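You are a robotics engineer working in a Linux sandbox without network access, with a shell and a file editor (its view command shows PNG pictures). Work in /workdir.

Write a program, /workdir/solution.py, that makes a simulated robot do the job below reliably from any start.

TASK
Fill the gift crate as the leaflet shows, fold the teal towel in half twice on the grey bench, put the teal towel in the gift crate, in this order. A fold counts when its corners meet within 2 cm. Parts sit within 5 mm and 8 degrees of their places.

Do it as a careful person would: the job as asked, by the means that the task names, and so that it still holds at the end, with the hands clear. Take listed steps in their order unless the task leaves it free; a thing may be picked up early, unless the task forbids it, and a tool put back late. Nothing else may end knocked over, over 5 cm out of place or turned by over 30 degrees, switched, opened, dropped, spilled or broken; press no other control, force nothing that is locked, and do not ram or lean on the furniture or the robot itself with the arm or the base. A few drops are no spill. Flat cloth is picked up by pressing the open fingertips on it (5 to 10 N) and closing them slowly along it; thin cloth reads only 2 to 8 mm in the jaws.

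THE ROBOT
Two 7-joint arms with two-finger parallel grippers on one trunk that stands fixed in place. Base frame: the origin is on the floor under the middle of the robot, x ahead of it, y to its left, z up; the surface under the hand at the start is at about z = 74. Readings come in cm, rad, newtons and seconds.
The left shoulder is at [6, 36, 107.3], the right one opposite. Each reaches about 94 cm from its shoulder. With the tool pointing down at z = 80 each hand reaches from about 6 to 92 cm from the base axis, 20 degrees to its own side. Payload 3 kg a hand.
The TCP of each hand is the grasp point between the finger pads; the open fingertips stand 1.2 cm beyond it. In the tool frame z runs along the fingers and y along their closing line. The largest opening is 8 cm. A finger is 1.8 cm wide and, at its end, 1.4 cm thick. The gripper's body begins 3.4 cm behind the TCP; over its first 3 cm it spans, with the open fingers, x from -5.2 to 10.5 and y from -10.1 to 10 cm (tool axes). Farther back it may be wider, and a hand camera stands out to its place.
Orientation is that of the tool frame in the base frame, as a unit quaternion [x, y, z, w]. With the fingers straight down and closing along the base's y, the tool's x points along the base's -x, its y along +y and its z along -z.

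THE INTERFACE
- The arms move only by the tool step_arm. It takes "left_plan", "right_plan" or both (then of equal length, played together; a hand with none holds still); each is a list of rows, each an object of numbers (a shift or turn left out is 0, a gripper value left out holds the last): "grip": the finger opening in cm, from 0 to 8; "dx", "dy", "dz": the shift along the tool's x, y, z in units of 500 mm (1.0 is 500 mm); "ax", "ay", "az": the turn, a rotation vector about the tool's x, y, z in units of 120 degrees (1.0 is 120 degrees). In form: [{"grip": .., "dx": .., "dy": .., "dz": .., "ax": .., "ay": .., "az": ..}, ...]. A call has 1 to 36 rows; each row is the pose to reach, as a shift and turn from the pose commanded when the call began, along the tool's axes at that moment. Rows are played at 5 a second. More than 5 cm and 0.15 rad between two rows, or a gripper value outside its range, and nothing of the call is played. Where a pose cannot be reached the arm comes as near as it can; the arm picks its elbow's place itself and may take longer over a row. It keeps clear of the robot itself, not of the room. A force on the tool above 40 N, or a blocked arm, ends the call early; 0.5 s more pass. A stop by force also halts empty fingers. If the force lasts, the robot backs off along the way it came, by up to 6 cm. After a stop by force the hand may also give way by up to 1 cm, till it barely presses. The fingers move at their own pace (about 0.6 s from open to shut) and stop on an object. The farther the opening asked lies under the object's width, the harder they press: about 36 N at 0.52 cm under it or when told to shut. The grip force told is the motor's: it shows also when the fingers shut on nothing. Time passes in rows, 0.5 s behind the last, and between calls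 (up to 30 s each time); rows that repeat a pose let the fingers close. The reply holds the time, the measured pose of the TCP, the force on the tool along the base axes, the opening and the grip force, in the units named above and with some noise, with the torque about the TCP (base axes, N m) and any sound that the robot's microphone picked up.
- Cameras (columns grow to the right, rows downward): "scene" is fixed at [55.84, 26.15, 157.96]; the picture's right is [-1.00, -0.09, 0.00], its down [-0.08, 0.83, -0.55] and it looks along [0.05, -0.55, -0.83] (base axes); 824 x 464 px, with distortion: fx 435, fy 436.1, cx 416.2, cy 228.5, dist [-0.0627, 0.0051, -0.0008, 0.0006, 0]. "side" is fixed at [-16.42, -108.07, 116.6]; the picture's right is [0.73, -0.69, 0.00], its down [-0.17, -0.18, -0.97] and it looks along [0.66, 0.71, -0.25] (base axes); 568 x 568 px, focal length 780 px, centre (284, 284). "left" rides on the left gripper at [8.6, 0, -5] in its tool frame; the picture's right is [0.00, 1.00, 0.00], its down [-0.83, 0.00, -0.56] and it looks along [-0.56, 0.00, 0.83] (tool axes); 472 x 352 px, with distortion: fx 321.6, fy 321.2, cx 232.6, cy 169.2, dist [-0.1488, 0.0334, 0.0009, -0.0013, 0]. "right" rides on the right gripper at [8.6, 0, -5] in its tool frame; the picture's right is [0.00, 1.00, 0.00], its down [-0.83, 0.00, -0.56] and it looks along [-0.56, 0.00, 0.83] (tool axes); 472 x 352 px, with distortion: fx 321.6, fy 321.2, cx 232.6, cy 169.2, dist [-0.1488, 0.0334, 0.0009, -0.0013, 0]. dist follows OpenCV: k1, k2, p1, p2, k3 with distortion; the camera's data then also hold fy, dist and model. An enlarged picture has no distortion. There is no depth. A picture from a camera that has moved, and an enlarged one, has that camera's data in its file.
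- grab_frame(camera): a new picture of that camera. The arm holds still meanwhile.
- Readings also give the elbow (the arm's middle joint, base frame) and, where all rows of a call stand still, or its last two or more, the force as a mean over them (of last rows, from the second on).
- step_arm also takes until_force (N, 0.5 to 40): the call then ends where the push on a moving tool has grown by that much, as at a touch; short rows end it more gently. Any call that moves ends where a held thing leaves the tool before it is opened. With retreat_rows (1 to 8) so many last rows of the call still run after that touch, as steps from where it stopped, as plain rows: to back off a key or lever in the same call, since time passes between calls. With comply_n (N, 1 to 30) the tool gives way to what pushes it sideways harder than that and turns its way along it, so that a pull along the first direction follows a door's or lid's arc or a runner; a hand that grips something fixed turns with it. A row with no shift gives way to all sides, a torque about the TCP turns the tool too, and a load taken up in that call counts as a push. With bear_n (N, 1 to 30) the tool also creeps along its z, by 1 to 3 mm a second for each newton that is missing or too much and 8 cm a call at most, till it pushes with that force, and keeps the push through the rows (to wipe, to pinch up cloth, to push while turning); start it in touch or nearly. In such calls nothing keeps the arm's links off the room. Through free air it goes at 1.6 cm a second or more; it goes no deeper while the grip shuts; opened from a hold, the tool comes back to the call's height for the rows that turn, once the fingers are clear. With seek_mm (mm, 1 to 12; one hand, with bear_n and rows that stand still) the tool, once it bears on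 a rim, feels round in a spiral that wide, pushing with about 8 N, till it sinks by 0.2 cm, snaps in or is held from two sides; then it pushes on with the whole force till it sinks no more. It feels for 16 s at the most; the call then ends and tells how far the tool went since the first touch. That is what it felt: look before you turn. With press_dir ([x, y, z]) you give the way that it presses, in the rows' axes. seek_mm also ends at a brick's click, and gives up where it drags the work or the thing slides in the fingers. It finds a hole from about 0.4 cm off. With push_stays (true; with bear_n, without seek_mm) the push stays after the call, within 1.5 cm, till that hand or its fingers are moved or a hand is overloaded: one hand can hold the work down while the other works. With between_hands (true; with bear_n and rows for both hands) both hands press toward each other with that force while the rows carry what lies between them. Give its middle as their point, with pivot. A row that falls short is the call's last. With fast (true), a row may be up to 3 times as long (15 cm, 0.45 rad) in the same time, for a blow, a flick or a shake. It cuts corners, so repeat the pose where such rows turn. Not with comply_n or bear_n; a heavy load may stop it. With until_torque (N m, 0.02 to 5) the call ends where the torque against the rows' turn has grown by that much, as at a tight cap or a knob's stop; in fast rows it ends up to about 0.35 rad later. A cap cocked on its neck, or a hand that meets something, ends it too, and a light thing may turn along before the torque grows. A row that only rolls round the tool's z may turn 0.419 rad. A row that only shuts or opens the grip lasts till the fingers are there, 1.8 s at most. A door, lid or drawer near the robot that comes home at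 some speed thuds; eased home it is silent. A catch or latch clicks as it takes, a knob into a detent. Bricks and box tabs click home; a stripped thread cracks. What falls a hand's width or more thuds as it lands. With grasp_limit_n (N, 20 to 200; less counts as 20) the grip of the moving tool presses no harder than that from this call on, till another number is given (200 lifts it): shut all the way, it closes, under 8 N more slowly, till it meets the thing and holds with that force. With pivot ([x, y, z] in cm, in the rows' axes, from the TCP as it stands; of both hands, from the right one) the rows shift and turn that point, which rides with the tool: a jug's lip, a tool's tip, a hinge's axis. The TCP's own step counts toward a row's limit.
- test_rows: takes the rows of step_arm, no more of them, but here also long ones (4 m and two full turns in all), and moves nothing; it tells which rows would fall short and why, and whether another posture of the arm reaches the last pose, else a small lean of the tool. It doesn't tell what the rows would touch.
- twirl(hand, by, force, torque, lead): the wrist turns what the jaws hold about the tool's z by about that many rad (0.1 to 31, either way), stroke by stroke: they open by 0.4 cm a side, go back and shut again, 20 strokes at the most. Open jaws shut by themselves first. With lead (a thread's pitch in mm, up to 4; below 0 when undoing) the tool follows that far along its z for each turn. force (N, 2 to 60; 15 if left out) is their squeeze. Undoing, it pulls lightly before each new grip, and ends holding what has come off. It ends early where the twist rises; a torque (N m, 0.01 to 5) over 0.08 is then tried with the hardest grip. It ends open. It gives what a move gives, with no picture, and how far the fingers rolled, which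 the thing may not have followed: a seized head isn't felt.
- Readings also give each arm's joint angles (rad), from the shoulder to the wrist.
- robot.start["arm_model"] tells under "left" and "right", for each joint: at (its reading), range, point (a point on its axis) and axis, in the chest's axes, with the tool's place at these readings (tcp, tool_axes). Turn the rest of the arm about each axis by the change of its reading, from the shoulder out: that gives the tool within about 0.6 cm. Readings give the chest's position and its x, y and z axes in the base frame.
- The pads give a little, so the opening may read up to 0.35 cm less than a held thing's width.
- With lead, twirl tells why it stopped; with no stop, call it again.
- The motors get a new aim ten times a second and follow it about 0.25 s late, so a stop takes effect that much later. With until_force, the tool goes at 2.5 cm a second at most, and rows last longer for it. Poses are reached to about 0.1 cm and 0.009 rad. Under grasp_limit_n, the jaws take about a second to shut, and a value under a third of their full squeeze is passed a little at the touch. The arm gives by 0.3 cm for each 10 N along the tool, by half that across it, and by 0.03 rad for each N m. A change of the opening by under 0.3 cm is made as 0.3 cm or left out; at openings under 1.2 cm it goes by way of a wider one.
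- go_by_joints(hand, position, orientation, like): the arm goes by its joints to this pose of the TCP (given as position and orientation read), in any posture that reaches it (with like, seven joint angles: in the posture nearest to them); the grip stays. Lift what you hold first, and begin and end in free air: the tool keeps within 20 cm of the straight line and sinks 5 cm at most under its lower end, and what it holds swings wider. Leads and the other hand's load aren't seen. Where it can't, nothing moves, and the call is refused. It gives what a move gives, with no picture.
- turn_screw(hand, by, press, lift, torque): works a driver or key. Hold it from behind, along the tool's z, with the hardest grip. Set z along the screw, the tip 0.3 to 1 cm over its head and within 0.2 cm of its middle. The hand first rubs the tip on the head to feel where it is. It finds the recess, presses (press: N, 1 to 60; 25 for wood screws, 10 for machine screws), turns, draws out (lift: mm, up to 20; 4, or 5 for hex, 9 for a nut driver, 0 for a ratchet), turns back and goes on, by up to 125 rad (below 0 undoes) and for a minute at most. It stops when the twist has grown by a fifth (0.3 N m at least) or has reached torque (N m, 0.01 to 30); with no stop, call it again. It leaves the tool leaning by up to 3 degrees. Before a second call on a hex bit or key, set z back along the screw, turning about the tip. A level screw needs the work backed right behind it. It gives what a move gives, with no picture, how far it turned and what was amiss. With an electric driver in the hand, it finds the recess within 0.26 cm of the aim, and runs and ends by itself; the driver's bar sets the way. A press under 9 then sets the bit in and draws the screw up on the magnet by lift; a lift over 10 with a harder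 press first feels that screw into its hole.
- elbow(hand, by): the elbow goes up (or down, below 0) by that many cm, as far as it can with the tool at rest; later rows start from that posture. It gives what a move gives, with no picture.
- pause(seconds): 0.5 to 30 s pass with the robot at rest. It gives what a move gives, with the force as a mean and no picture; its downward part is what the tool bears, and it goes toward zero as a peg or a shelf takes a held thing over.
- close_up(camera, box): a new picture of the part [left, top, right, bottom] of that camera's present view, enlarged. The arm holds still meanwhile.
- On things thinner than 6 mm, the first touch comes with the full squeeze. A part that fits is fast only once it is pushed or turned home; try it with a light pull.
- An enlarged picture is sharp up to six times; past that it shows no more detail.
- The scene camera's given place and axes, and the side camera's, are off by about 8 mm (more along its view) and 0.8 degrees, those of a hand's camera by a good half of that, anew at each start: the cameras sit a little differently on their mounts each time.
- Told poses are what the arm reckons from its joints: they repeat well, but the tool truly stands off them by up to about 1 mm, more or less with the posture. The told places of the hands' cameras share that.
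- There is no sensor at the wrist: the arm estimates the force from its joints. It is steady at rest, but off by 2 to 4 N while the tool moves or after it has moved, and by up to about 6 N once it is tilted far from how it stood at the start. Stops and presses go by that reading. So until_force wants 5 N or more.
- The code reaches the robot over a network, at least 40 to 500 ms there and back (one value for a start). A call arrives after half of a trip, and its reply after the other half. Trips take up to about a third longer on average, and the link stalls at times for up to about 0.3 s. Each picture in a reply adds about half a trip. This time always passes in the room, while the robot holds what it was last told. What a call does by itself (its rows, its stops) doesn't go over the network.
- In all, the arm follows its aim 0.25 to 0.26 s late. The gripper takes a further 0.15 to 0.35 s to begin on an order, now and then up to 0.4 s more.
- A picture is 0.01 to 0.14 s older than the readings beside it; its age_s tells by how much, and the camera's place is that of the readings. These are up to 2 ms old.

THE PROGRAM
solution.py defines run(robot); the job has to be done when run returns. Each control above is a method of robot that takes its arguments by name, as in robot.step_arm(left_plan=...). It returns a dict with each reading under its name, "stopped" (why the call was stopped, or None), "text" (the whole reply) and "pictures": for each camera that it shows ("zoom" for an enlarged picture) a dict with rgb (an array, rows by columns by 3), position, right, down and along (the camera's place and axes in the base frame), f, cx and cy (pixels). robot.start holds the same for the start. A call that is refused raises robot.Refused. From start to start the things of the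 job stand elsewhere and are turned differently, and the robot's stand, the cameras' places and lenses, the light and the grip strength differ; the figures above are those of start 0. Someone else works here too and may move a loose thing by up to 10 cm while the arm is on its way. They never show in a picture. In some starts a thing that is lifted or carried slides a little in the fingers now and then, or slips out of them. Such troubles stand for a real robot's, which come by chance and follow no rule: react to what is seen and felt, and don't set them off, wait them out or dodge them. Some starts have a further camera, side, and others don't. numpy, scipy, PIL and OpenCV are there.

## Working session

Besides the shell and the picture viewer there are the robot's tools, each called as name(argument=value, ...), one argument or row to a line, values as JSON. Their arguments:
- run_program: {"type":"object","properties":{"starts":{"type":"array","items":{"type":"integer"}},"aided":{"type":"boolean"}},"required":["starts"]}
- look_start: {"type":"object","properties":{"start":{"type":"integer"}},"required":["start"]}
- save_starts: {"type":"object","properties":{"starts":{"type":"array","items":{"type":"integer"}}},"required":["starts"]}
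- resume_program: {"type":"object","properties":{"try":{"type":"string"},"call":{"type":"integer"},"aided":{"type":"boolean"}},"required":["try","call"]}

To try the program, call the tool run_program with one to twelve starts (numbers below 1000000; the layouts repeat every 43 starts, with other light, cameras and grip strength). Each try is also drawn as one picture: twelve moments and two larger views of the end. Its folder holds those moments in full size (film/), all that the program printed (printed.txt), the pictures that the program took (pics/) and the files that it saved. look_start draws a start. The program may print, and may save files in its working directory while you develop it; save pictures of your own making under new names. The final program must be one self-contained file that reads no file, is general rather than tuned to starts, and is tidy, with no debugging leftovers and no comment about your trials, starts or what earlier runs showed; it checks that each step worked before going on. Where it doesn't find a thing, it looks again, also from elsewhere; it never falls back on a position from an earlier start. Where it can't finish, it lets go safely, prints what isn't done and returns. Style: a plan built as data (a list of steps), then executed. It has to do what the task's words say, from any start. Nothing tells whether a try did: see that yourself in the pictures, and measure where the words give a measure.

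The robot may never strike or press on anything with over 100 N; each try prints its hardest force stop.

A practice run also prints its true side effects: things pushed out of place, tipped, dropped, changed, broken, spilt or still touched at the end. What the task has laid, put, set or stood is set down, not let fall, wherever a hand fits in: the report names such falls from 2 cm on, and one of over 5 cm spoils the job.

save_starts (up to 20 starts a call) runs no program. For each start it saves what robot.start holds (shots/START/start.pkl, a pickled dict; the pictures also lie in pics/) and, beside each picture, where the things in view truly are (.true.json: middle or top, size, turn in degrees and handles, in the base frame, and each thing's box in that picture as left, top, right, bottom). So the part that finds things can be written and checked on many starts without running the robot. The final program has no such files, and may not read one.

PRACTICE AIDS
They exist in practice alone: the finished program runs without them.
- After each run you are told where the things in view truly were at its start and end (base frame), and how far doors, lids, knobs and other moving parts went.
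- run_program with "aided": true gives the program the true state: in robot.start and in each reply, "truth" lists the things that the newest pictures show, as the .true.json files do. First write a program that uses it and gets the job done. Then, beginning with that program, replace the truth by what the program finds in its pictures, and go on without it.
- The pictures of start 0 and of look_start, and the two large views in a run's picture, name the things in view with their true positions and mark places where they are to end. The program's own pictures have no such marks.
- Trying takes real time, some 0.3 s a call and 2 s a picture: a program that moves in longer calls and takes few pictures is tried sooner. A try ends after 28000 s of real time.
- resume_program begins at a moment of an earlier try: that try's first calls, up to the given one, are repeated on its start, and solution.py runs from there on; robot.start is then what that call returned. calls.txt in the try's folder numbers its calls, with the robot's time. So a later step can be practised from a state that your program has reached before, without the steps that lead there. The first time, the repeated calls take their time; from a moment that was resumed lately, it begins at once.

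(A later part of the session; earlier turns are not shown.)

```bash
cd /workdir; for s in 238 240 241; do echo == $s; cat runs/076_start$s/printed.txt | head -40; done; cat runs/076_start240/calls.txt | cut -c1-220; wc -l src/*.py
```

```text
== 238
Trouble: the towel does not come flat.
Not done: spread the towel; fold the towel in half; fold it in half again; push the towel to the crate's side; check that its corners meet; put the towel in the crate; check that it lies inside; check that its corners still meet
== 240
Trouble: the crate was not found again.
Not done: put the gift card in its place; put the hand cream jar in its place; put the lotion bottle in its place; put the body wash bottle in its place; put the shampoo bottle in its place; put the nail brush carton in its place; put the lip balm in its place; put the scent roller in its place; put the soap carton in its place; check the filled crate; choose a place for folding; spread the towel; fold the towel in half; fold it in half again; push the towel to the crate's side; check that its corners meet; put the towel in the crate; check that it lies inside; check that its corners still meet
== 241
Trouble: the body wash bottle was not found.
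Not done: put the body wash bottle in its place; put the shampoo bottle in its place; put the nail brush carton in its place; put the lip balm in its place; put the scent roller in its place; put the soap carton in its place; check the filled crate; choose a place for folding; spread the towel; fold the towel in half; fold it in half again; push the towel to the crate's side; check that its corners meet; put the towel in the crate; check that it lies inside; check that its corners still meet
1 2.8 s step_arm
2 2.9 s grab_frame
3 4.7 s step_arm
4 4.8 s grab_frame
5 6.8 s step_arm
6 9.0 s step_arm
7 9.1 s grab_frame
8 11.8 s step_arm
9 11.9 s grab_frame
10 14.6 s step_arm
11 14.7 s grab_frame
12 16.8 s step_arm
13 16.9 s grab_frame
14 19.6 s step_arm
15 19.7 s grab_frame
16 21.5 s step_arm
17 21.6 s grab_frame
18 24.2 s step_arm
19 24.4 s grab_frame
20 32.5 s step_arm
21 32.6 s grab_frame
22 32.8 s test_rows
23 32.9 s test_rows
24 33.8 s step_arm
25 36.4 s step_arm
26 37.6 s step_arm
27 38.8 s step_arm
28 41.5 s step_arm
29 41.6 s grab_frame
30 43.0 s step_arm
31 44.9 s step_arm
32 45.0 s grab_frame
33 47.4 s step_arm
34 47.5 s grab_frame
35 51.2 s step_arm
36 51.3 s grab_frame
37 53.6 s step_arm
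38 53.7 s grab_frame
39 55.9 s step_arm
40 56.0 s grab_frame
41 69.0 s step_arm
42 74.2 s step_arm
43 75.4 s step_arm
44 76.7 s step_arm
45 79.8 s step_arm
   304 src/a_core.py
   391 src/b_sight.py
   211 src/c_arms.py
   273 src/d_world.py
   386 src/e_pack.py
   210 src/f_cloth.py
   241 src/g_nip.py
   231 src/h_towel.py
   227 src/i_fold.py
    58 src/z_run.py
  2532 total
```

View /workdir/runs/076_start240/film.png

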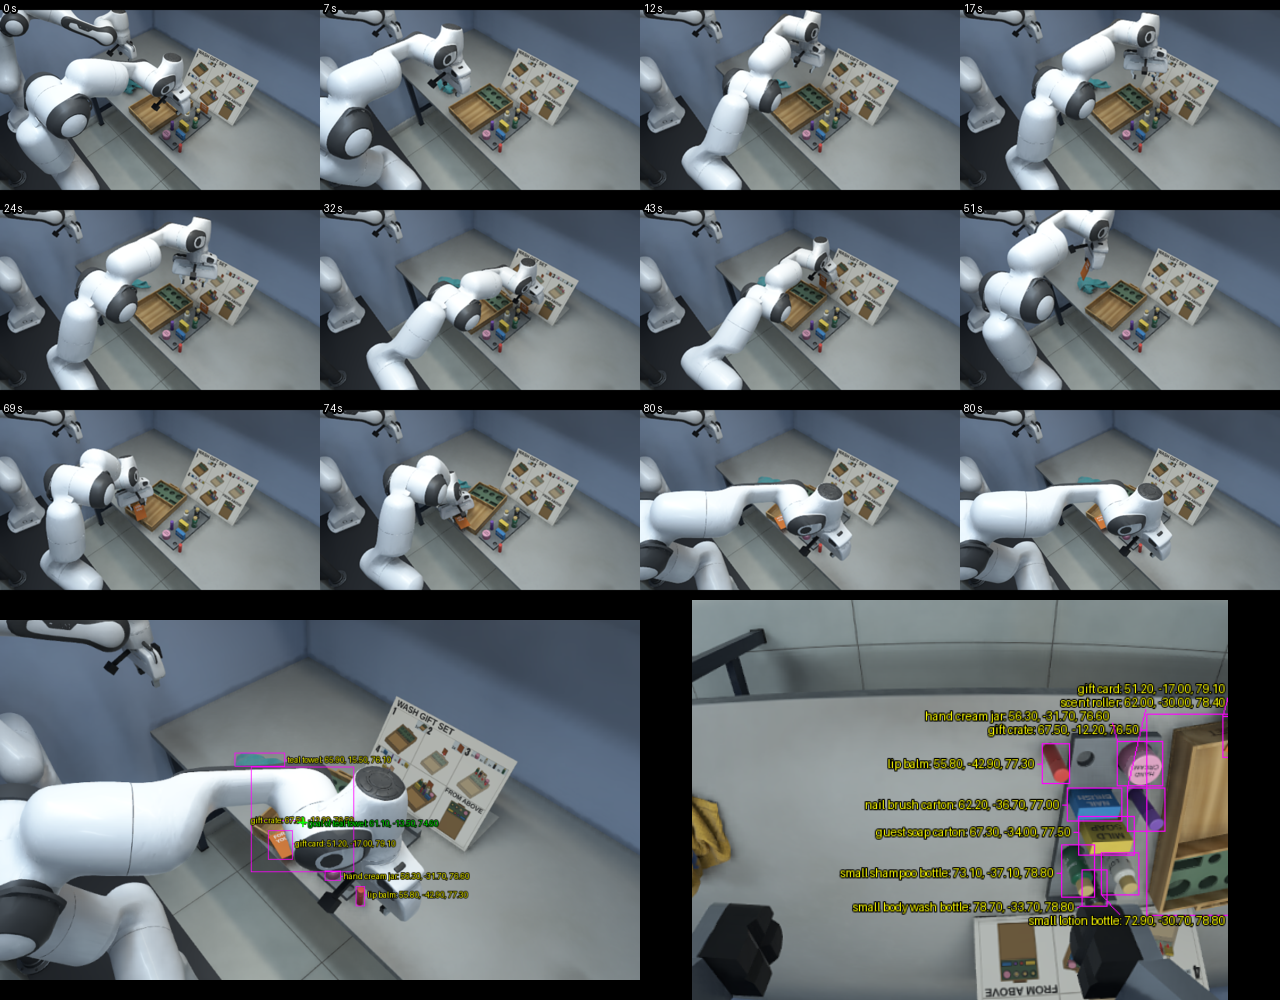

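```bash
cd /workdir && cat src/e_pack.py
```

```text
# ---------------------------------------------------------------- planning grasps

Grip = namedtuple("Grip", "width holds costs")                  # holds: tool poses in the part's frame
Station = namedtuple("Station", "frames costs extra_opening")   # poses that the part may have
Move = namedtuple("Move", "cost width hold start goal direct", defaults=[None] * 5)
PICK_PLAY, RELEASE_PLAY = 1.2, 0.7          # how much wider than the part the fingers open
DROPS = (0.0, 0.4, 0.8, 1.15)               # where the fingers do not fit, the pocket guides the last bit
MOST_LEAN = 62.0


class Relief:
    """The heights of the things on the bench, widened by several margins."""

    CELL, SPAN, MARGINS = 0.15, 51.0, (1, 3, 6, 40)

    def __init__(self, world, but, aside=-12):
        bodies, centre = [*world.bodies(but), world.leaflet()], apply(world.bench(), (0, aside, 0))
        self.corner = centre[:2] - self.SPAN
        steps = np.arange(0, 2 * self.SPAN, self.CELL)
        grid = np.stack(np.meshgrid(steps, steps, [BENCH_Z], indexing="ij"), -1).reshape(-1, 3) + (*self.corner, 0)
        eye = np.append(centre[:2], 1e5)
        rays = unit(grid - eye)
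        heights = (eye[2] + cast(bodies, eye, rays)[0] * rays[:, 2]).reshape(len(steps), -1).astype(np.float32)
        kernels = [cv2.getStructuringElement(cv2.MORPH_ELLIPSE, (2 * m + 1, 2 * m + 1)) for m in self.MARGINS]
        self.maps = np.array([cv2.dilate(heights, kernel) for kernel in kernels])

    def gaps(self, points, margin):
        """How high the points are above the map with this number."""
        cells = np.clip((points[..., :2] - self.corner) / self.CELL + 0.5, 0, self.maps.shape[1] - 1).astype(np.int32)
        return points[..., 2] - self.maps[margin][cells[..., 0], cells[..., 1]]

    def crowding(self, tools, opening):
        """The cost of how near the hand comes to things at the tool poses."""
        skin = hand_skin(opening)
        points, finger = apply_each(tools, skin), skin[:, 2] > -3.39
        near = self.gaps(points, 1)
        blocked = np.minimum(self.gaps(points[:, finger], 0).min(1), near[:, ~finger].min(1)) < -0.02
        return np.where(blocked, np.inf, 1.0 * (near.min(1) < 0.25) + 0.4 * (self.gaps(points, 2).min(1) < 0.55))


def faces_of(part):
    """The pairs of faces that the pads can press: frame (closing along y), width, half sizes, cost."""
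    (thick, wide, _), tall = part.half, part.height / 2
    if len(part.solids) > 1:
        return [(pose(UP * 3.3), 3.2, 0.25, 3.1, 0.0), (pose(UP * 8.0), 2.2, 0.25, 0.8, 0.3)]
    middle = pose(UP * tall)
    if part.round:
        faces, end = [(middle, 2 * wide, 0.25, tall, 0.0)], (0.8 * wide, 0.8 * wide)
    else:
        faces, end = [(middle, 2 * wide, thick, tall, 0.25 * (thick > 0.5)),
                      (middle @ pose(axes=about("z", 90)), 2 * thick, wide, tall, 1.0 * (thick < 0.5))], (thick, wide)
    if part.height < 7:
        faces += [(middle @ pose(axes=about("x", way)), part.height, *end, 0.0) for way in (-90, 90)]
    return faces


@lru_cache(None)
def grips_of(name):
    """All ways to have the part between the pads; deep holds with much contact are cheap."""
    pad = np.array(list(product(np.linspace(-0.9, 0.9, 13), [0], np.linspace(-0.8, TIP, 14))))
    grips = []
    for frame, width, across, along, cost in faces_of(Body(name, PARTS[name].solids)):
        sideways = [u * side for u in (0.35, 0.7, 1.05, 1.35, 2.0) for side in (-1, 1) if u < across + 1.25]
        holds, costs = [], []
        for pitch, u in product(range(-180, 180, 9), [0.0, *sideways]):
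            ring = np.array([pose((u, 0, v), tool_axes(0, pitch)) for v in np.arange(along + 0.3, -along - 0.4, -0.3)])
            x, _, z = np.moveaxis(apply_each(ring, pad), -1, 0)
            touch = (np.abs(x) <= across) & (np.abs(z) <= along)
            depth = np.minimum(along - np.where(touch, z, 9).min(1), along + np.where(touch, z, -9).max(1))
            contact = touch.mean(1) / min(1, across / 0.9)
            firm = (contact > 0.08) & (depth > min(0.9, along))
            if PARTS[name].solids[0].round:
                beside = np.abs(z) <= along
                firm &= (np.where(beside, x, 9).min(1) < -0.5) & (np.where(beside, x, -9).max(1) > 0.5)
            total = cost + 0.5 * np.maximum(3 - depth, 0) ** 2 + 0.15 * np.maximum(4.3 - depth, 0) + 0.4 * abs(u)
            holds.append(frame @ ring[firm])
            costs.append((total + 3 * np.maximum(0.6 - contact, 0))[firm])
        grips.append(Grip(width, np.vstack(holds), np.concatenate(costs)))
    return grips


def posture_costs(world, relief, tools):
    """The cost of leaning, twisting and stretching the arm for the tool poses."""
    hand, costs = world.packer, np.full(tools.shape[:-2], np.inf)
    usable = (-tools[..., 2, 2] > np.cos(np.radians(MOST_LEAN))) & (np.abs(tools[..., 2, 1]) < 0.4)
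    tools = tools[usable]
    lean = np.degrees(np.arccos(np.clip(-tools[:, 2, 2], -1, 1)))
    spare = np.minimum(spare_reach(hand, tools), spare_reach(hand, pose(UP * 9) @ tools))
    cost = (lean / 55) ** 2 + lean / 120 + (twist(hand, tools) / 150) ** 2 + np.maximum(2 - spare, 0) / 3
    cost += 5 * np.abs(tools[:, 2, 1])
    for miss in world.misses:
        off = np.abs(tools - miss)
        cost += 2.0 * (off[:, :3, :3].max((1, 2)) < 0.25) * (off[:, :3, 3].max(1) < 2.5)
    costs[usable] = np.where((spare > 0.6) & (relief.gaps(wrist(hand, tools), 3) > 7.5), cost, np.inf)
    return costs


def cheapest_move(world, relief, part, grips, stations):
    """The hold that serves all the stations best, with the part's pose at the first and the last."""
    best, shape = Move(np.inf), part.at(np.eye(4))
    sway = max(length(station.frames[0, :2, 2]) for station in stations)
    for grip in grips:
        level = np.all([np.abs(grip.holds[:, :3, 1] @ s.frames[:, 2, :3].T).min(1) < 0.4 for s in stations], axis=0)
        holds = grip.holds[level]
        prices = grip.costs[level] + 0.4 * sway * np.abs(holds[:, 2, 3] - part.height / 2)
        tables = [posture_costs(world, relief, s.frames @ holds[:, None]) + s.costs for s in stations]
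        bounds = prices + sum(table.min(1) for table in tables)
        skin = hand_skin(grip.width + 0.55)
        skin = skin[(np.abs(skin[:, 1]) < 5) & (skin[:, 2] > -11)]
        order = np.argsort(bounds)
        for batch in np.array_split(order, len(order) // 16 + 1):
            batch = batch[bounds[batch] < best.cost - 0.02]
            if not len(batch):
                break
            fits = shape.distance(apply_each(holds[batch], skin)).min(1) > 0.25
            totals, choices = np.where(fits | (len(stations) == 1 == len(holds)), prices[batch], np.inf), []
            for station, table in zip(stations, tables):
                costs = table[batch]
                row, column = np.nonzero(costs + totals[:, None] < best.cost)
                opening = min(8.0, grip.width + station.extra_opening)
                costs[row, column] += relief.crowding(station.frames[column] @ holds[batch][row], opening)
                totals = totals + costs.min(1)
                choices.append(station.frames[costs.argmin(1)])
            k = totals.argmin()
            if totals[k] < best.cost:
                best = Move(totals[k], grip.width, holds[batch][k], choices[0][k], choices[-1][k])
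    return best


def like_poses(part, frame):
    """The poses in which the part looks the same."""
    if part.round and 1 < tilt_of(frame) < 179:
        level = unit(np.cross(UP, frame[:3, 2]))
        frame = pose(frame[:3, 3], np.column_stack([np.cross(level, frame[:3, 2]), level, frame[:3, 2]]))
    return [frame @ pose(axes=about("z", turn)) for turn in range(0, 360, 15 if part.round else 180)]


def resting_places(world, relief, part):
    """Free spots where the part can be set down and taken anew: standing, and lying with room to lean over it."""
    bench = world.bench()
    spots = [apply(bench, (x, y, 0)) for x, y in product((-12, -7, -2, 3), (-48, -42, -36, -30, -24, -18, 18))]
    spots = [spot for spot in spots if relief.gaps(spot, 3) > -0.1]
    spots.sort(key=lambda spot: length(spot - part.middle) + 30 * (apply(invert(bench), spot)[1] > 0))
    bay = apply(world.crate.pose, (*BAY.mean(0), CRATE_FLOOR))
    upright = [(standing(spot, spot[2], yaw_of(world.crate.pose) + turn), 1.5)
               for spot, turn in product([*spots[:2], bay], range(0, 360, 30)) if relief.gaps(spot, 3) > -0.1]
    ways = [(spot, azimuth(world.packer, spot) + turn) for spot, turn in product(spots, (-40, 40, -20, 20, -60, 60))]
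    retakes = np.array([pose(spot + (*2 * heading(way), 2.3), tool_axes(way, -48)) for spot, way in ways])
    room = posture_costs(world, relief, retakes) + relief.crowding(retakes, 7.0) if ways else []
    lying = []
    for (spot, way), side in product([way for way, cost in zip(ways, room) if cost < 2.5][:12], range(4)):
        axes = about("z", way) @ about("y", 90) @ about("z", 90 * side)
        if part.half[0] > 0.5 or side % 2 == 0:
            lying.append((pose(spot + UP * part.half[side % 2], axes) @ pose(-UP * part.height / 2),
                          9 + abs(abs(way - azimuth(world.packer, spot)) - 40) / 20))
    return [Station(np.array([frame for frame, _ in places]),
                    np.array([cost + length(frame[:3, 3] - part.middle) / 40 for frame, cost in places]), PICK_PLAY)
            for places in (upright, lying) if places]


def plan_move(world, relief, part, held=None, may_seat=True):
    """The part's next move: straight into its place, or to a spot where it can be taken better.

    If it is held already, held is its grip.
    """
    grips = [held] if held else grips_of(part.name)
    here = [] if held else [Station(np.array(like_poses(part, part.pose)), 0.0, PICK_PLAY)]
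    seats = like_poses(part, world.seat(part))
    there = Station(np.array([shifted(seat, UP * drop) for drop in DROPS for seat in seats]),
                    1.5 * np.repeat(DROPS, len(seats)), RELEASE_PLAY)
    move = cheapest_move(world, relief, part, grips * may_seat, [*here, there])._replace(direct=True)
    if move.cost > 3:
        last_move = min(cheapest_move(world, relief, part, grips_of(part.name), [there]).cost, 20)
        for spots in resting_places(world, relief, part):
            spots = spots._replace(costs=spots.costs + last_move)
            if move.cost > spots.costs.min() + 0.3:
                detour = cheapest_move(world, relief, part, grips, [*here, spots])._replace(direct=False)
                move = min(move, detour, key=lambda option: option.cost)
    return move


def low_route(world, relief, part, hold, goal):
    """Tool poses that take the held part to above the goal, as low as the things on the way allow."""
    hand, start = world.packer, world.arms.pose(world.packer)
    load = apply(invert(hold), skin_of(part.name)[0])
    count = max(2, row_count(hand, start, goal, 1.5, ROW_TURN))
    straight = np.array([start, *between(hand, start, goal, count)])
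    way = np.append((goal - start)[:2, 3], 0)
    routes = []
    for bulge in (0, -0.2, 0.2, -0.4, 0.4):
        tools = straight.copy()
        tools[:, :3, 3] += np.outer(np.sin(np.linspace(0, np.pi, count + 1)), np.cross(UP, way)) * bulge
        tools[:, 2, 3] += np.maximum(1.8 - relief.gaps(apply_each(tools, load), 2).min(1),
                                     1.0 - relief.gaps(apply_each(tools, hand_skin(8.0)), 2).min(1))
        z = np.maximum.reduce([np.pad(tools[:, 2, 3], 1, "edge")[k:k + count + 1] for k in range(3)])
        tools[:, 2, 3] = np.minimum(np.maximum.accumulate(z), np.maximum.accumulate(z[::-1])[::-1])
        short = np.maximum(0.5 - spare_reach(hand, tools).min(), 0)
        routes.append((tools[:, 2, 3].mean() + 4 * abs(bulge) + 50 * short, tools))
    tools = min(routes, key=lambda route: route[0])[1]
    return [*tools[:-1:2], tools[-1]]


# ---------------------------------------------------------------- filling the crate

LOOK_HEIGHT = 8.0                           # above the grasp, where the part is in mid picture
POCKET_DEPTH = 2.2


def likeliest(world, part, view, frames):
    """The pose, among many, whose colours the picture bears out best."""
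    frames = np.array(frames)
    return frames[Evidence(view, part, world.bodies(part)).score(frames[:, :3, :3], frames[:, :3, 3])[0].argmax()]


def best_fit(world, part, view, starts, weights, pivot=None):
    """Aligns the part from several poses, of which the first is favoured; returns the share and the pose."""
    fits = []
    for start in starts:
        fitted = part.at(start)
        share = align(fitted, [view], world.bodies(part), weights, (1.0, 0.5, 0.3, 0.2), pivot=pivot)
        fits.append((share - 0.06 * bool(fits), fitted.pose))
    return max(fits, key=lambda fit: fit[0])


def pick_up(world, part, move):
    """Takes the part; returns its hold, or None."""
    arms, hand = world.arms, world.packer
    opening, part.pose = min(8.0, move.width + PICK_PLAY), move.start
    tools = [part.pose @ move.hold, move.goal @ move.hold]
    if not arms.travel(hand, shifted(tools[0], UP * LOOK_HEIGHT), opening):
        world.misses.append(tools[0])
        return None
    just_found, world.just_found = world.just_found is part, None
    if not world.confirm(part, [world.look(hand)]) and not just_found:
        world.locate(part)
        return None
    tools[0] = part.pose @ move.hold
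    way = [tools[0], shifted(tools[0], UP * 6), shifted(tools[1], UP * 6), tools[1]]
    for tool, frames in zip(tools, (way[:1], way)):
        if not arms.can_reach({hand: frames}):
            world.misses.append(tool)
            return None
    back = unit(UP - tools[0][2, 1] * tools[0][:3, 1])
    if not arms.move(hand, shifted(tools[0], back * 5)):
        arms.move(hand, tools[0], shift=1.0, until_force=10)
    if length((arms.pose(hand) - tools[0])[:3, 3]) < 0.5:
        arms.grip(hand, 0)
        if abs(arms.width(hand) - move.width) < 0.5:
            return invert(part.pose) @ pose(arms.pose(hand)[:3, 3], tools[0][:3, :3])
    world.misses.append(tools[0])
    let_go(world, opening)
    world.locate(part)
    return None


def let_go(world, opening):
    arms, hand = world.arms, world.packer
    tool = arms.pose(hand)
    back = unit(UP - tool[2, 1] * tool[:3, 1])
    arms.grip(hand, min(8.0, opening))
    arms.move(hand, shifted(tool, back * 3), shifted(tool, back * 3 + UP * 6), shift=2.0)


def measure_hold(world, part, hold, view):
    """The hold after the part may have slid or tipped in the fingers."""
    tool = world.arms.pose(world.packer)
    expected, axes = tool @ invert(hold), np.kron(np.eye(2), tool[:3, :3])

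    def tipped(pitch, roll, slide):
        return tool @ pose(axes=about("y", pitch) @ about("x", roll)) @ invert(tool) @ shifted(expected, -UP * slide)

    def weights(*spread):
        return axes @ np.diag(np.array(spread) ** -2.0) @ axes.T

    share, frame = best_fit(world, part, view, [expected], weights(0.2, 0.05, 0.4, 0.01, 0.02, 0.005), tool[:3, 3])
    guess = likeliest(world, part, view, [tipped(*change) for change in product(
        range(-24, 25, 6), range(-15, 16, 5), np.arange(0, 3.3, 0.4))])
    starts = [guess] + [tipped(pitch, roll, 0.6) for pitch, roll in ((0, 0), (-12, 0), (12, 0), (0, -9), (0, 9))]
    loose = best_fit(world, part, view, starts, weights(0.3, 0.15, 0.6, 0.08, 0.08, 0.01), tool[:3, 3])
    if loose[0] > max(share + 0.04, 0.5):
        share, frame = loose
    part.pose = frame if share > 0.4 else expected
    return invert(part.pose) @ tool


def bring(world, relief, part, move, hold):
    """Carries the part to its goal and lowers it there. Returns the move as made, or None if the part is lost."""
    arms, hand, tries = world.arms, world.packer, 0

    def landing():
        goal = move.goal
        if move.direct:
            goal = min(like_poses(part, world.seat(part)), key=lambda seat: length((seat - move.goal)[:3, 0]))
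        return goal @ hold

    def held():
        part.pose = arms.pose(hand) @ invert(hold)
        return arms.width(hand) > min(move.width - 1.3, 1.5)

    for _ in range(6):
        route = low_route(world, relief, part, hold, landing())
        route.append(at_height(landing(), max(route[-1][2, 3], landing()[2, 3] + 2.3 + POCKET_DEPTH * move.direct)))
        rise = min(route[0][2, 3], arms.pose(hand)[2, 3] + 4)
        stopped = arms.move(hand, at_height(arms.pose(hand), rise), shift=1.5) or arms.move(hand, *route, shift=3.2)
        if not held():
            return None
        view, planned = world.look(hand), move.hold
        hold = measure_hold(world, part, hold, view)
        replan = np.abs(hold - planned)[:3, :3].max() > 0.1 or length((hold - planned)[:3, 3]) > 1.0 or tries == 2
        if move.direct and not stopped and not world.follow_crate([view]) and not tries:
            world.relocate_crate(hand)
            relief, replan, tries = Relief(world, part), True, 1
        if replan:
            grip = Grip(round(arms.width(hand) + 0.1, 1), hold[None], np.zeros(1))
            change = plan_move(world, relief, part, grip, tries < 2)
            move, tries = (move._replace(hold=hold) if change.hold is None else change), tries + (tries == 2)
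        if replan or stopped:
            continue
        drop = (move.goal[2, 3] - world.seat(part)[2, 3]) * move.direct
        arms.move(hand, at_height(landing(), arms.pose(hand)[2, 3]))
        arms.move(hand, shifted(landing(), UP * (drop if drop > 0.1 else -1.0)), shift=0.5, until_force=8)
        if held() and move.direct and 1.45 < arms.pose(hand)[2, 3] - landing()[2, 3] < 2.6:
            arms.call("step_arm", **{hand + "_plan": [{}] * 3}, bear_n=10, seek_mm=4,
                      press_dir=(-arms.pose(hand)[2, :3]).tolist())
        if not held():
            return None
        if not move.direct or arms.pose(hand)[2, 3] - landing()[2, 3] < 1.45:
            return move
        tries += 1
    arms.move(hand, shifted(arms.pose(hand), -UP * 8), shift=0.5, until_force=8)
    return None


def came_to_rest(world, part, move):
    """Looks whether the part that was just let go stays where it was put."""
    view = world.look(world.packer)
    part.pose = world.seat(part) if move.direct else move.goal
    if move.direct:
        higher = likeliest(world, part, view, [shifted(part.pose, UP * z) for z in np.arange(0, 3, 0.2)])
        _, frame = best_fit(world, part, view, [part.pose, higher], freedom(part.pose, 0.1, 0.4, turn=0.05))
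        if frame[2, 3] > part.pose[2, 3] + 0.6:
            return False
    if not world.confirm(part, [view]):
        return False
    world.note(part)
    return move.direct == (part.name in world.packed)


def pack(world, name):
    """Moves the part until it is seen in its place."""
    part, world.misses = world.parts[name], []
    for _ in range(12):
        if name in world.packed:
            return
        relief = Relief(world, part)
        move = plan_move(world, relief, part)
        if move.hold is None:
            world.locate(part)
            continue
        hold = pick_up(world, part, move)
        if hold is not None:
            made = bring(world, relief, part, move, hold)
            let_go(world, move.width + (PICK_PLAY if made and not made.direct else RELEASE_PLAY))
            if not made or not came_to_rest(world, part, made):
                world.locate(part)
    raise Failed(f"the {name} cannot be brought into its place")


def check_packing(world):
    """Looks at the filled crate from three sides and puts right what does not sit in its place."""
    for _ in range(3):
        views = world.look_around(world.packer, apply(world.crate.pose, (10, 0, 4)), 30, (-65, 0, 65), -10)
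        if not world.follow_crate(views):
            world.relocate_crate(world.packer)
            continue
        for part in world.parts.values():
            seen = part.at(part.pose)
            if world.settle(seen, views) < 0.35 or not world.is_seated(seen):
                world.locate(part)
        if len(world.packed) == len(PARTS):
            return
        for name in PARTS:
            pack(world, name)
    raise Failed("the parts do not all sit in their places")
```

```bash
cd /workdir && cat src/d_world.py; ls runs/076_start240/pics | head -50
```

```text
# ---------------------------------------------------------------- what stands where

SEARCH_LEVELS = (0.0, HOLDER_FLOOR, 1.0, HOLDER_TOP, INSERT_TOP)


class World:
    """The things on the bench as they were last seen, and the ways of looking for them."""

    def __init__(self, arms):
        self.arms, self.cameras = arms, {hand: Camera() for hand in HANDS}
        self.crate, self.holder = make_crate(), make_holder()
        self.parts = {name: Body(name, part.solids) for name, part in PARTS.items()}
        self.packed, self.misses, self.packer, self.just_found = set(), [], None, None
        self.front = self.site = self.towel_spot = self.skew = None
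        self.open_sides = {}                # for each fold, the way from its crease to the edges that meet

    def bodies(self, but=None):
        things = (self.crate, self.holder, *self.parts.values())
        return [body for body in things if body.pose is not None and not (but and body.name == but.name)]

    def bench(self):
        """A frame under the crate's middle whose x points to the back of the bench."""
        yaw, place = yaw_of(self.crate.pose), self.crate.pose[:3, 3]
        yaw += 180 * (abs(wrap(yaw - bearing(place))) > 90)
        if self.holder.pose is not None:
            yaw += wrap(yaw_of(self.holder.pose) - yaw, 180) / 2
        return standing(place, BENCH_Z, yaw)

    def leaflet(self):
        """A leaning board in front of where the leaflet stands, behind the crate and the holder."""
        bench = self.bench()
        back = max(apply(invert(bench) @ body.pose, [(-end, 0, 0), (end, 0, 0)])[:, 0].max()
                   for body, end in ((self.crate, 17.3), (self.holder, 16.0)) if body.pose is not None)
        board = box((0, 20), (-62, 28), (0, 33), "bench")
        return Body("leaflet", [board], bench @ pose((back + 3.0, 0, 0), about("y", 36)))

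    def on_bench(self, origin, rays):
        """Which rays meet the part of the bench where the job's things can be."""
        hits = origin + rays * (BENCH_Z - origin[2]) / np.minimum(rays[:, 2:], -1e-3)
        x, y, _ = apply(invert(self.bench()), hits).T
        return (np.abs(x) < 34) & (np.abs(y) < 65)

    def seat(self, part):
        return self.crate.pose @ pose(PARTS[part.name].seat)

    def is_seated(self, part):
        off = invert(self.seat(part)) @ part.pose
        turned = 0 if part.round else abs(wrap(yaw_of(off), 180))
        return length(off[:2, 3]) < 0.6 and abs(off[2, 3]) < 0.45 and max(tilt_of(off), turned) < 7

    def note(self, part):
        """Parts in their places ride with the crate from now on."""
        self.packed.discard(part.name)
        if self.is_seated(part):
            self.packed.add(part.name)
            part.pose = self.seat(part)

    def put_crate(self, frame):
        self.crate.pose = frame
        for name in self.packed:
            self.parts[name].pose = self.seat(self.parts[name])

    def parking(self, hand):
        left = 46 if self.crate.pose is None else min(self.crate.pose[1, 3] + 52, 46)
        return pose((46, left, 111) if hand == "left" else (42, -56, 111), tool_axes(0))

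    def park(self, hand):
        """Takes the open hand up and out of the other's way."""
        if length((self.arms.pose(hand) - self.parking(hand))[:3, 3]) > 3:
            self.arms.travel(hand, self.parking(hand), 8)
            if self.arms.is_wound(hand):
                self.arms.unwind(hand)

    # ------------------------------------------------------------ looking

    def look(self, hand):
        picture = self.arms.call("grab_frame", camera=hand)["pictures"][hand]
        return View(picture, self.cameras[hand], self.arms.pose(hand), self.arms.width(hand))

    def look_closely(self, hand, target, radius):
        view = self.look(hand)
        middle, half = view.project(target[None])[0], radius / length(target - view.position) * view.focal * (1, 0.75)
        corners = np.clip([middle - half, middle + half], 0, view.size)
        picture = self.arms.call("close_up", camera=hand, box=corners.ravel().tolist())["pictures"]["zoom"]
        return View(picture, view.camera, view.tool, self.arms.width(hand))

    def look_around(self, hand, target, distance, turns, steepest=-20):
        views = []
        for turn in turns:
            self.arms.travel(hand, viewpoint(hand, target, distance, turn, steepest))
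            views.append(self.look(hand))
        return views

    def survey(self):
        """Finds the crate, the holder and the parts."""
        for reach, side, pitch in ((44, 22, -8), (46, 16, 15), (34, 30, -20)):
            views = []
            for hand, y in zip(HANDS, (side, -side)):
                self.arms.travel(hand, pose((reach, y, 114), tool_axes(0, pitch)), 8)
                views.append(self.look(hand))
            if self.find_crate(views):
                middle = apply(self.bench(), (0, -11, 0))
                self.packer = min(HANDS, key=lambda hand: length(middle - SHOULDER[hand]))
                self.park(other(self.packer))
                if self.calibrate(self.packer, views):
                    break
        else:
            raise Failed("the crate was not found")
        self.take_stock()

    def find_crate(self, views):
        found = search(self.crate, views, [], lambda origin, rays: 1, [0.0], False)
        if found and found[0][1] > 50 * len(views):
            self.put_crate(found[0][0])
            return True
        return False

    def calibrate(self, hand, earlier=()):
        """Learns how the hand's camera sits on its mount from views of the crate."""
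        camera, middle = self.cameras[hand], self.crate.pose[:3, 3] + UP * 3
        turns = (-65, 0, 65) if hand == self.packer else SIGN[hand] * np.array((-70, -25, 20))
        views = self.look_around(hand, middle, 38, turns)
        views += self.look_around(hand, apply(self.bench(), (0, -16, 4)), 42, (35, -35)) * (hand == self.packer)
        earlier = [view for view in earlier if view.camera is camera]
        for chosen in (views + earlier, views):
            camera.mount = np.zeros(6)
            share = align(self.crate, chosen, self.bodies(self.crate), freedom(self.crate.pose),
                          (2, 1, 0.5, 0.25, 0.25), camera)
            self.put_crate(self.crate.pose)
            camera.calibrated = share > 0.65
            if camera.calibrated or not self.find_crate(views):
                break
        return camera.calibrated

    def follow_crate(self, views):
        """Brings the crate's pose up to date if it is near where it was."""
        crate = self.crate.at(self.crate.pose)
        share = align(crate, views, self.bodies(crate), freedom(crate.pose, slide=0.5, turn=0.03))
        if share > 0.4:
            self.put_crate(crate.pose)
        return share > 0.4

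    def relocate_crate(self, hand):
        for distance, turns in ((40, (-30, 30)), (52, (-50, 0, 50))):
            views = self.look_around(hand, self.crate.pose[:3, 3], distance, turns)
            if self.follow_crate(views) or (self.find_crate(views) and self.follow_crate(views)):
                return views
        raise Failed("the crate was not found again")

    def find_holder(self, views):
        """Tries the poses that pairs of parts in their pockets would give the holder."""
        loose = [part for part in self.parts.values() if part.pose is not None and part.name not in self.packed]
        stock = np.array([(*PARTS[part.name].stock, 0) for part in loose])
        seen = np.array([(*part.pose[:2, 3], BENCH_Z) for part in loose])
        guesses = []
        for a, b in combinations(range(len(loose)), 2):
            axes = about("z", bearing(seen[b] - seen[a]) - bearing(stock[b] - stock[a]))
            frame = pose((seen[a] + seen[b] - axes @ (stock[a] + stock[b])) / 2, axes)
            guesses.append((np.minimum(np.linalg.norm(apply(frame, stock) - seen, axis=1), 1.5).sum(), frame))
        frames = [frame for _, frame in sorted(guesses, key=lambda guess: guess[0])[:2]]
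        best = 0.3
        for frame in frames + [self.holder.pose] * (self.holder.pose is not None):
            holder = self.holder.at(frame)
            share = align(holder, views, self.bodies(holder), freedom(frame, slide=0.7, turn=0.05))
            if share > best:
                best, self.holder.pose = share, holder.pose

    def take_stock(self):
        """Finds the parts that stand to the right of the crate; the least colourful ones come last."""
        views = self.look_around(self.packer, apply(self.bench(), (0, -22, 4)), 42, (-35, 35))
        order = sorted(self.parts.values(), key=lambda part: {"black": 1, "white": 2}.get(part.solids[0].colour, 0))
        for part in order:
            self.find(part, views, False)
        self.find_holder(views)
        for part in order:
            if part.pose is None or self.stand(part, views) < 0.35:
                self.locate(part)

    def levels(self, part):
        """The heights on which the part can rest where it is, the likeliest first."""
        foot = np.append(part.middle[:2], BENCH_Z + 0.3)
        if self.crate.distance(foot) < 0 or length((self.seat(part) - part.pose)[:2, 3]) < 1:
            return PARTS[part.name].seat[2], CRATE_FLOOR, INSERT_TOP
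        if self.holder.pose is None or self.holder.distance(foot) < 0:
            return HOLDER_FLOOR, HOLDER_TOP
        return 0.0,

    def stand(self, part, views):
        """Aligns a part that is known to stand upright."""
        part.pose = standing(part.middle, BENCH_Z + self.levels(part)[0], yaw_of(part.pose))
        return align(part, views, self.bodies(part), freedom(part.pose))

    def settle(self, part, views):
        """Aligns the part freely, and rests it on a level if it all but stands or lies there."""
        others = self.bodies(part)
        share = align(part, views, others, freedom(part.pose, 1.0, 1.0, 0.2, 0.2), (0.8, 0.4, 0.2, 0.2))
        up, middle, best = part.pose[2, :3], part.middle, share - 0.1
        sides = [UP, -UP, unit(up * (1, 1, 0))] if part.round else [*np.eye(3), *-np.eye(3)]
        side = max(sides, key=lambda side: side @ up)
        axes = Rotation.align_vectors([UP], [part.pose[:3, :3] @ side])[0].as_matrix() @ part.pose[:3, :3]
        rise = length(side * (*part.half[:2], part.height / 2))
        for level in self.levels(part) if side @ up > 0.985 else ():
            lift = BENCH_Z + level + rise - middle[2]
            resting = part.at(pose(middle + UP * lift, axes) @ pose(-UP * part.height / 2))
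            fit = align(resting, views, others, freedom(resting.pose), (0.4, 0.2)) if abs(lift) < 1.1 else 0.0
            if fit - 0.05 * abs(lift) > best:
                best, share, part.pose = fit - 0.05 * abs(lift), fit, resting.pose
        return share

    def find(self, part, views, tumbled):
        """Searches the views for the part; a tumbled one may lie in any way."""
        others, best, tried = self.bodies(part), 0.0, []
        found = search(part, views, others, self.on_bench, SEARCH_LEVELS[:5 if tumbled else 2], tumbled)
        for frame, score in found:
            if score < 0.4 * found[0][1] or any(np.abs(frame - old)[:3, 2:].max() < 0.25 for old in tried):
                continue
            tried.append(frame)
            fitted = part.at(frame)
            share = self.settle(fitted, views) if tumbled else self.stand(fitted, views)
            turn = upturn(fitted, views, others) if tumbled and len(part.solids) == 1 else 0
            if turn:
                fitted.pose = fitted.turned(about("x", turn))
                share = self.settle(fitted, views)
            colours, cover = agreement(fitted, views, others)
            quality = share ** 2 * (colours + 0.4) * cover ** 0.5
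            if share > 0.35 and quality > best:
                best, part.pose = quality, fitted.pose
        if best:
            self.note(part)
        return best > 0

    def confirm(self, part, views):
        """Refines the part's pose and says whether it still is where it was."""
        fitted = part.at(part.pose)
        share = align(fitted, views, self.bodies(part), freedom(part.pose, slide=0.3, turn=0.06))
        if share < 0.5 or length(fitted.middle - part.middle) > 0.8:
            return False
        part.pose = fitted.pose
        return True

    def locate(self, part):
        """Looks for the part round its last place, then farther off, and checks its neighbours too."""
        bench = self.bench()
        near = apply(bench, (0, -22, 3)) if part.pose is None else np.append(part.middle[:2], BENCH_Z + 3)
        elsewhere = [apply(bench, (x, y, 2)) for x, y in ((0, -26), (-4, 0), (0, 24), (0, -46), (16, -12))]
        self.packed.discard(part.name)
        for spot, distance in [(near, 32)] + [(spot, 46) for spot in elsewhere]:
            for _ in range(2):
                views = self.look_around(self.packer, spot, distance, (-60, 60), 0)
                views += self.look_around(self.packer, spot, distance, (0,))
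                self.review(views, part)
                if not self.find(part, views, True):
                    break
                if distance < 40 and length(part.middle - spot) < 9:
                    self.just_found = part
                    return
                spot, distance = part.middle, 32
        raise Failed(f"the {part.name} was not found")

    def review(self, views, sought):
        """Checks the other things that the views show."""
        def shown(body):
            return sum(len(visible_edges(view, body, self.bodies(body))[0]) for view in views)

        if shown(self.crate) > 300 and not self.follow_crate(views):
            self.relocate_crate(self.packer)
        for part in self.parts.values():
            if part is not sought and part.pose is not None and part.name not in self.packed:
                if shown(part) > 30 and not self.confirm(part, views):
                    self.find(part, views, True)
        self.find_holder(views)


000_left.json
000_left.png
000_right.json
000_right.png
000_scene.json
000_scene.png
000_side.json
000_side.png
002_left.json
002_left.png
004_right.json
004_right.png
008_right.json
008_right.png
010_right.json
010_right.png
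013_right.json
013_right.png
015_right.json
015_right.png
018_right.json
018_right.png
020_right.json
020_right.png
023_right.json
023_right.png
026_right.json
026_right.png
035_right.json
035_right.png
039_right.json
039_right.png
041_right.json
041_right.png
044_right.json
044_right.png
046_right.json
046_right.png
048_right.json
048_right.png
```

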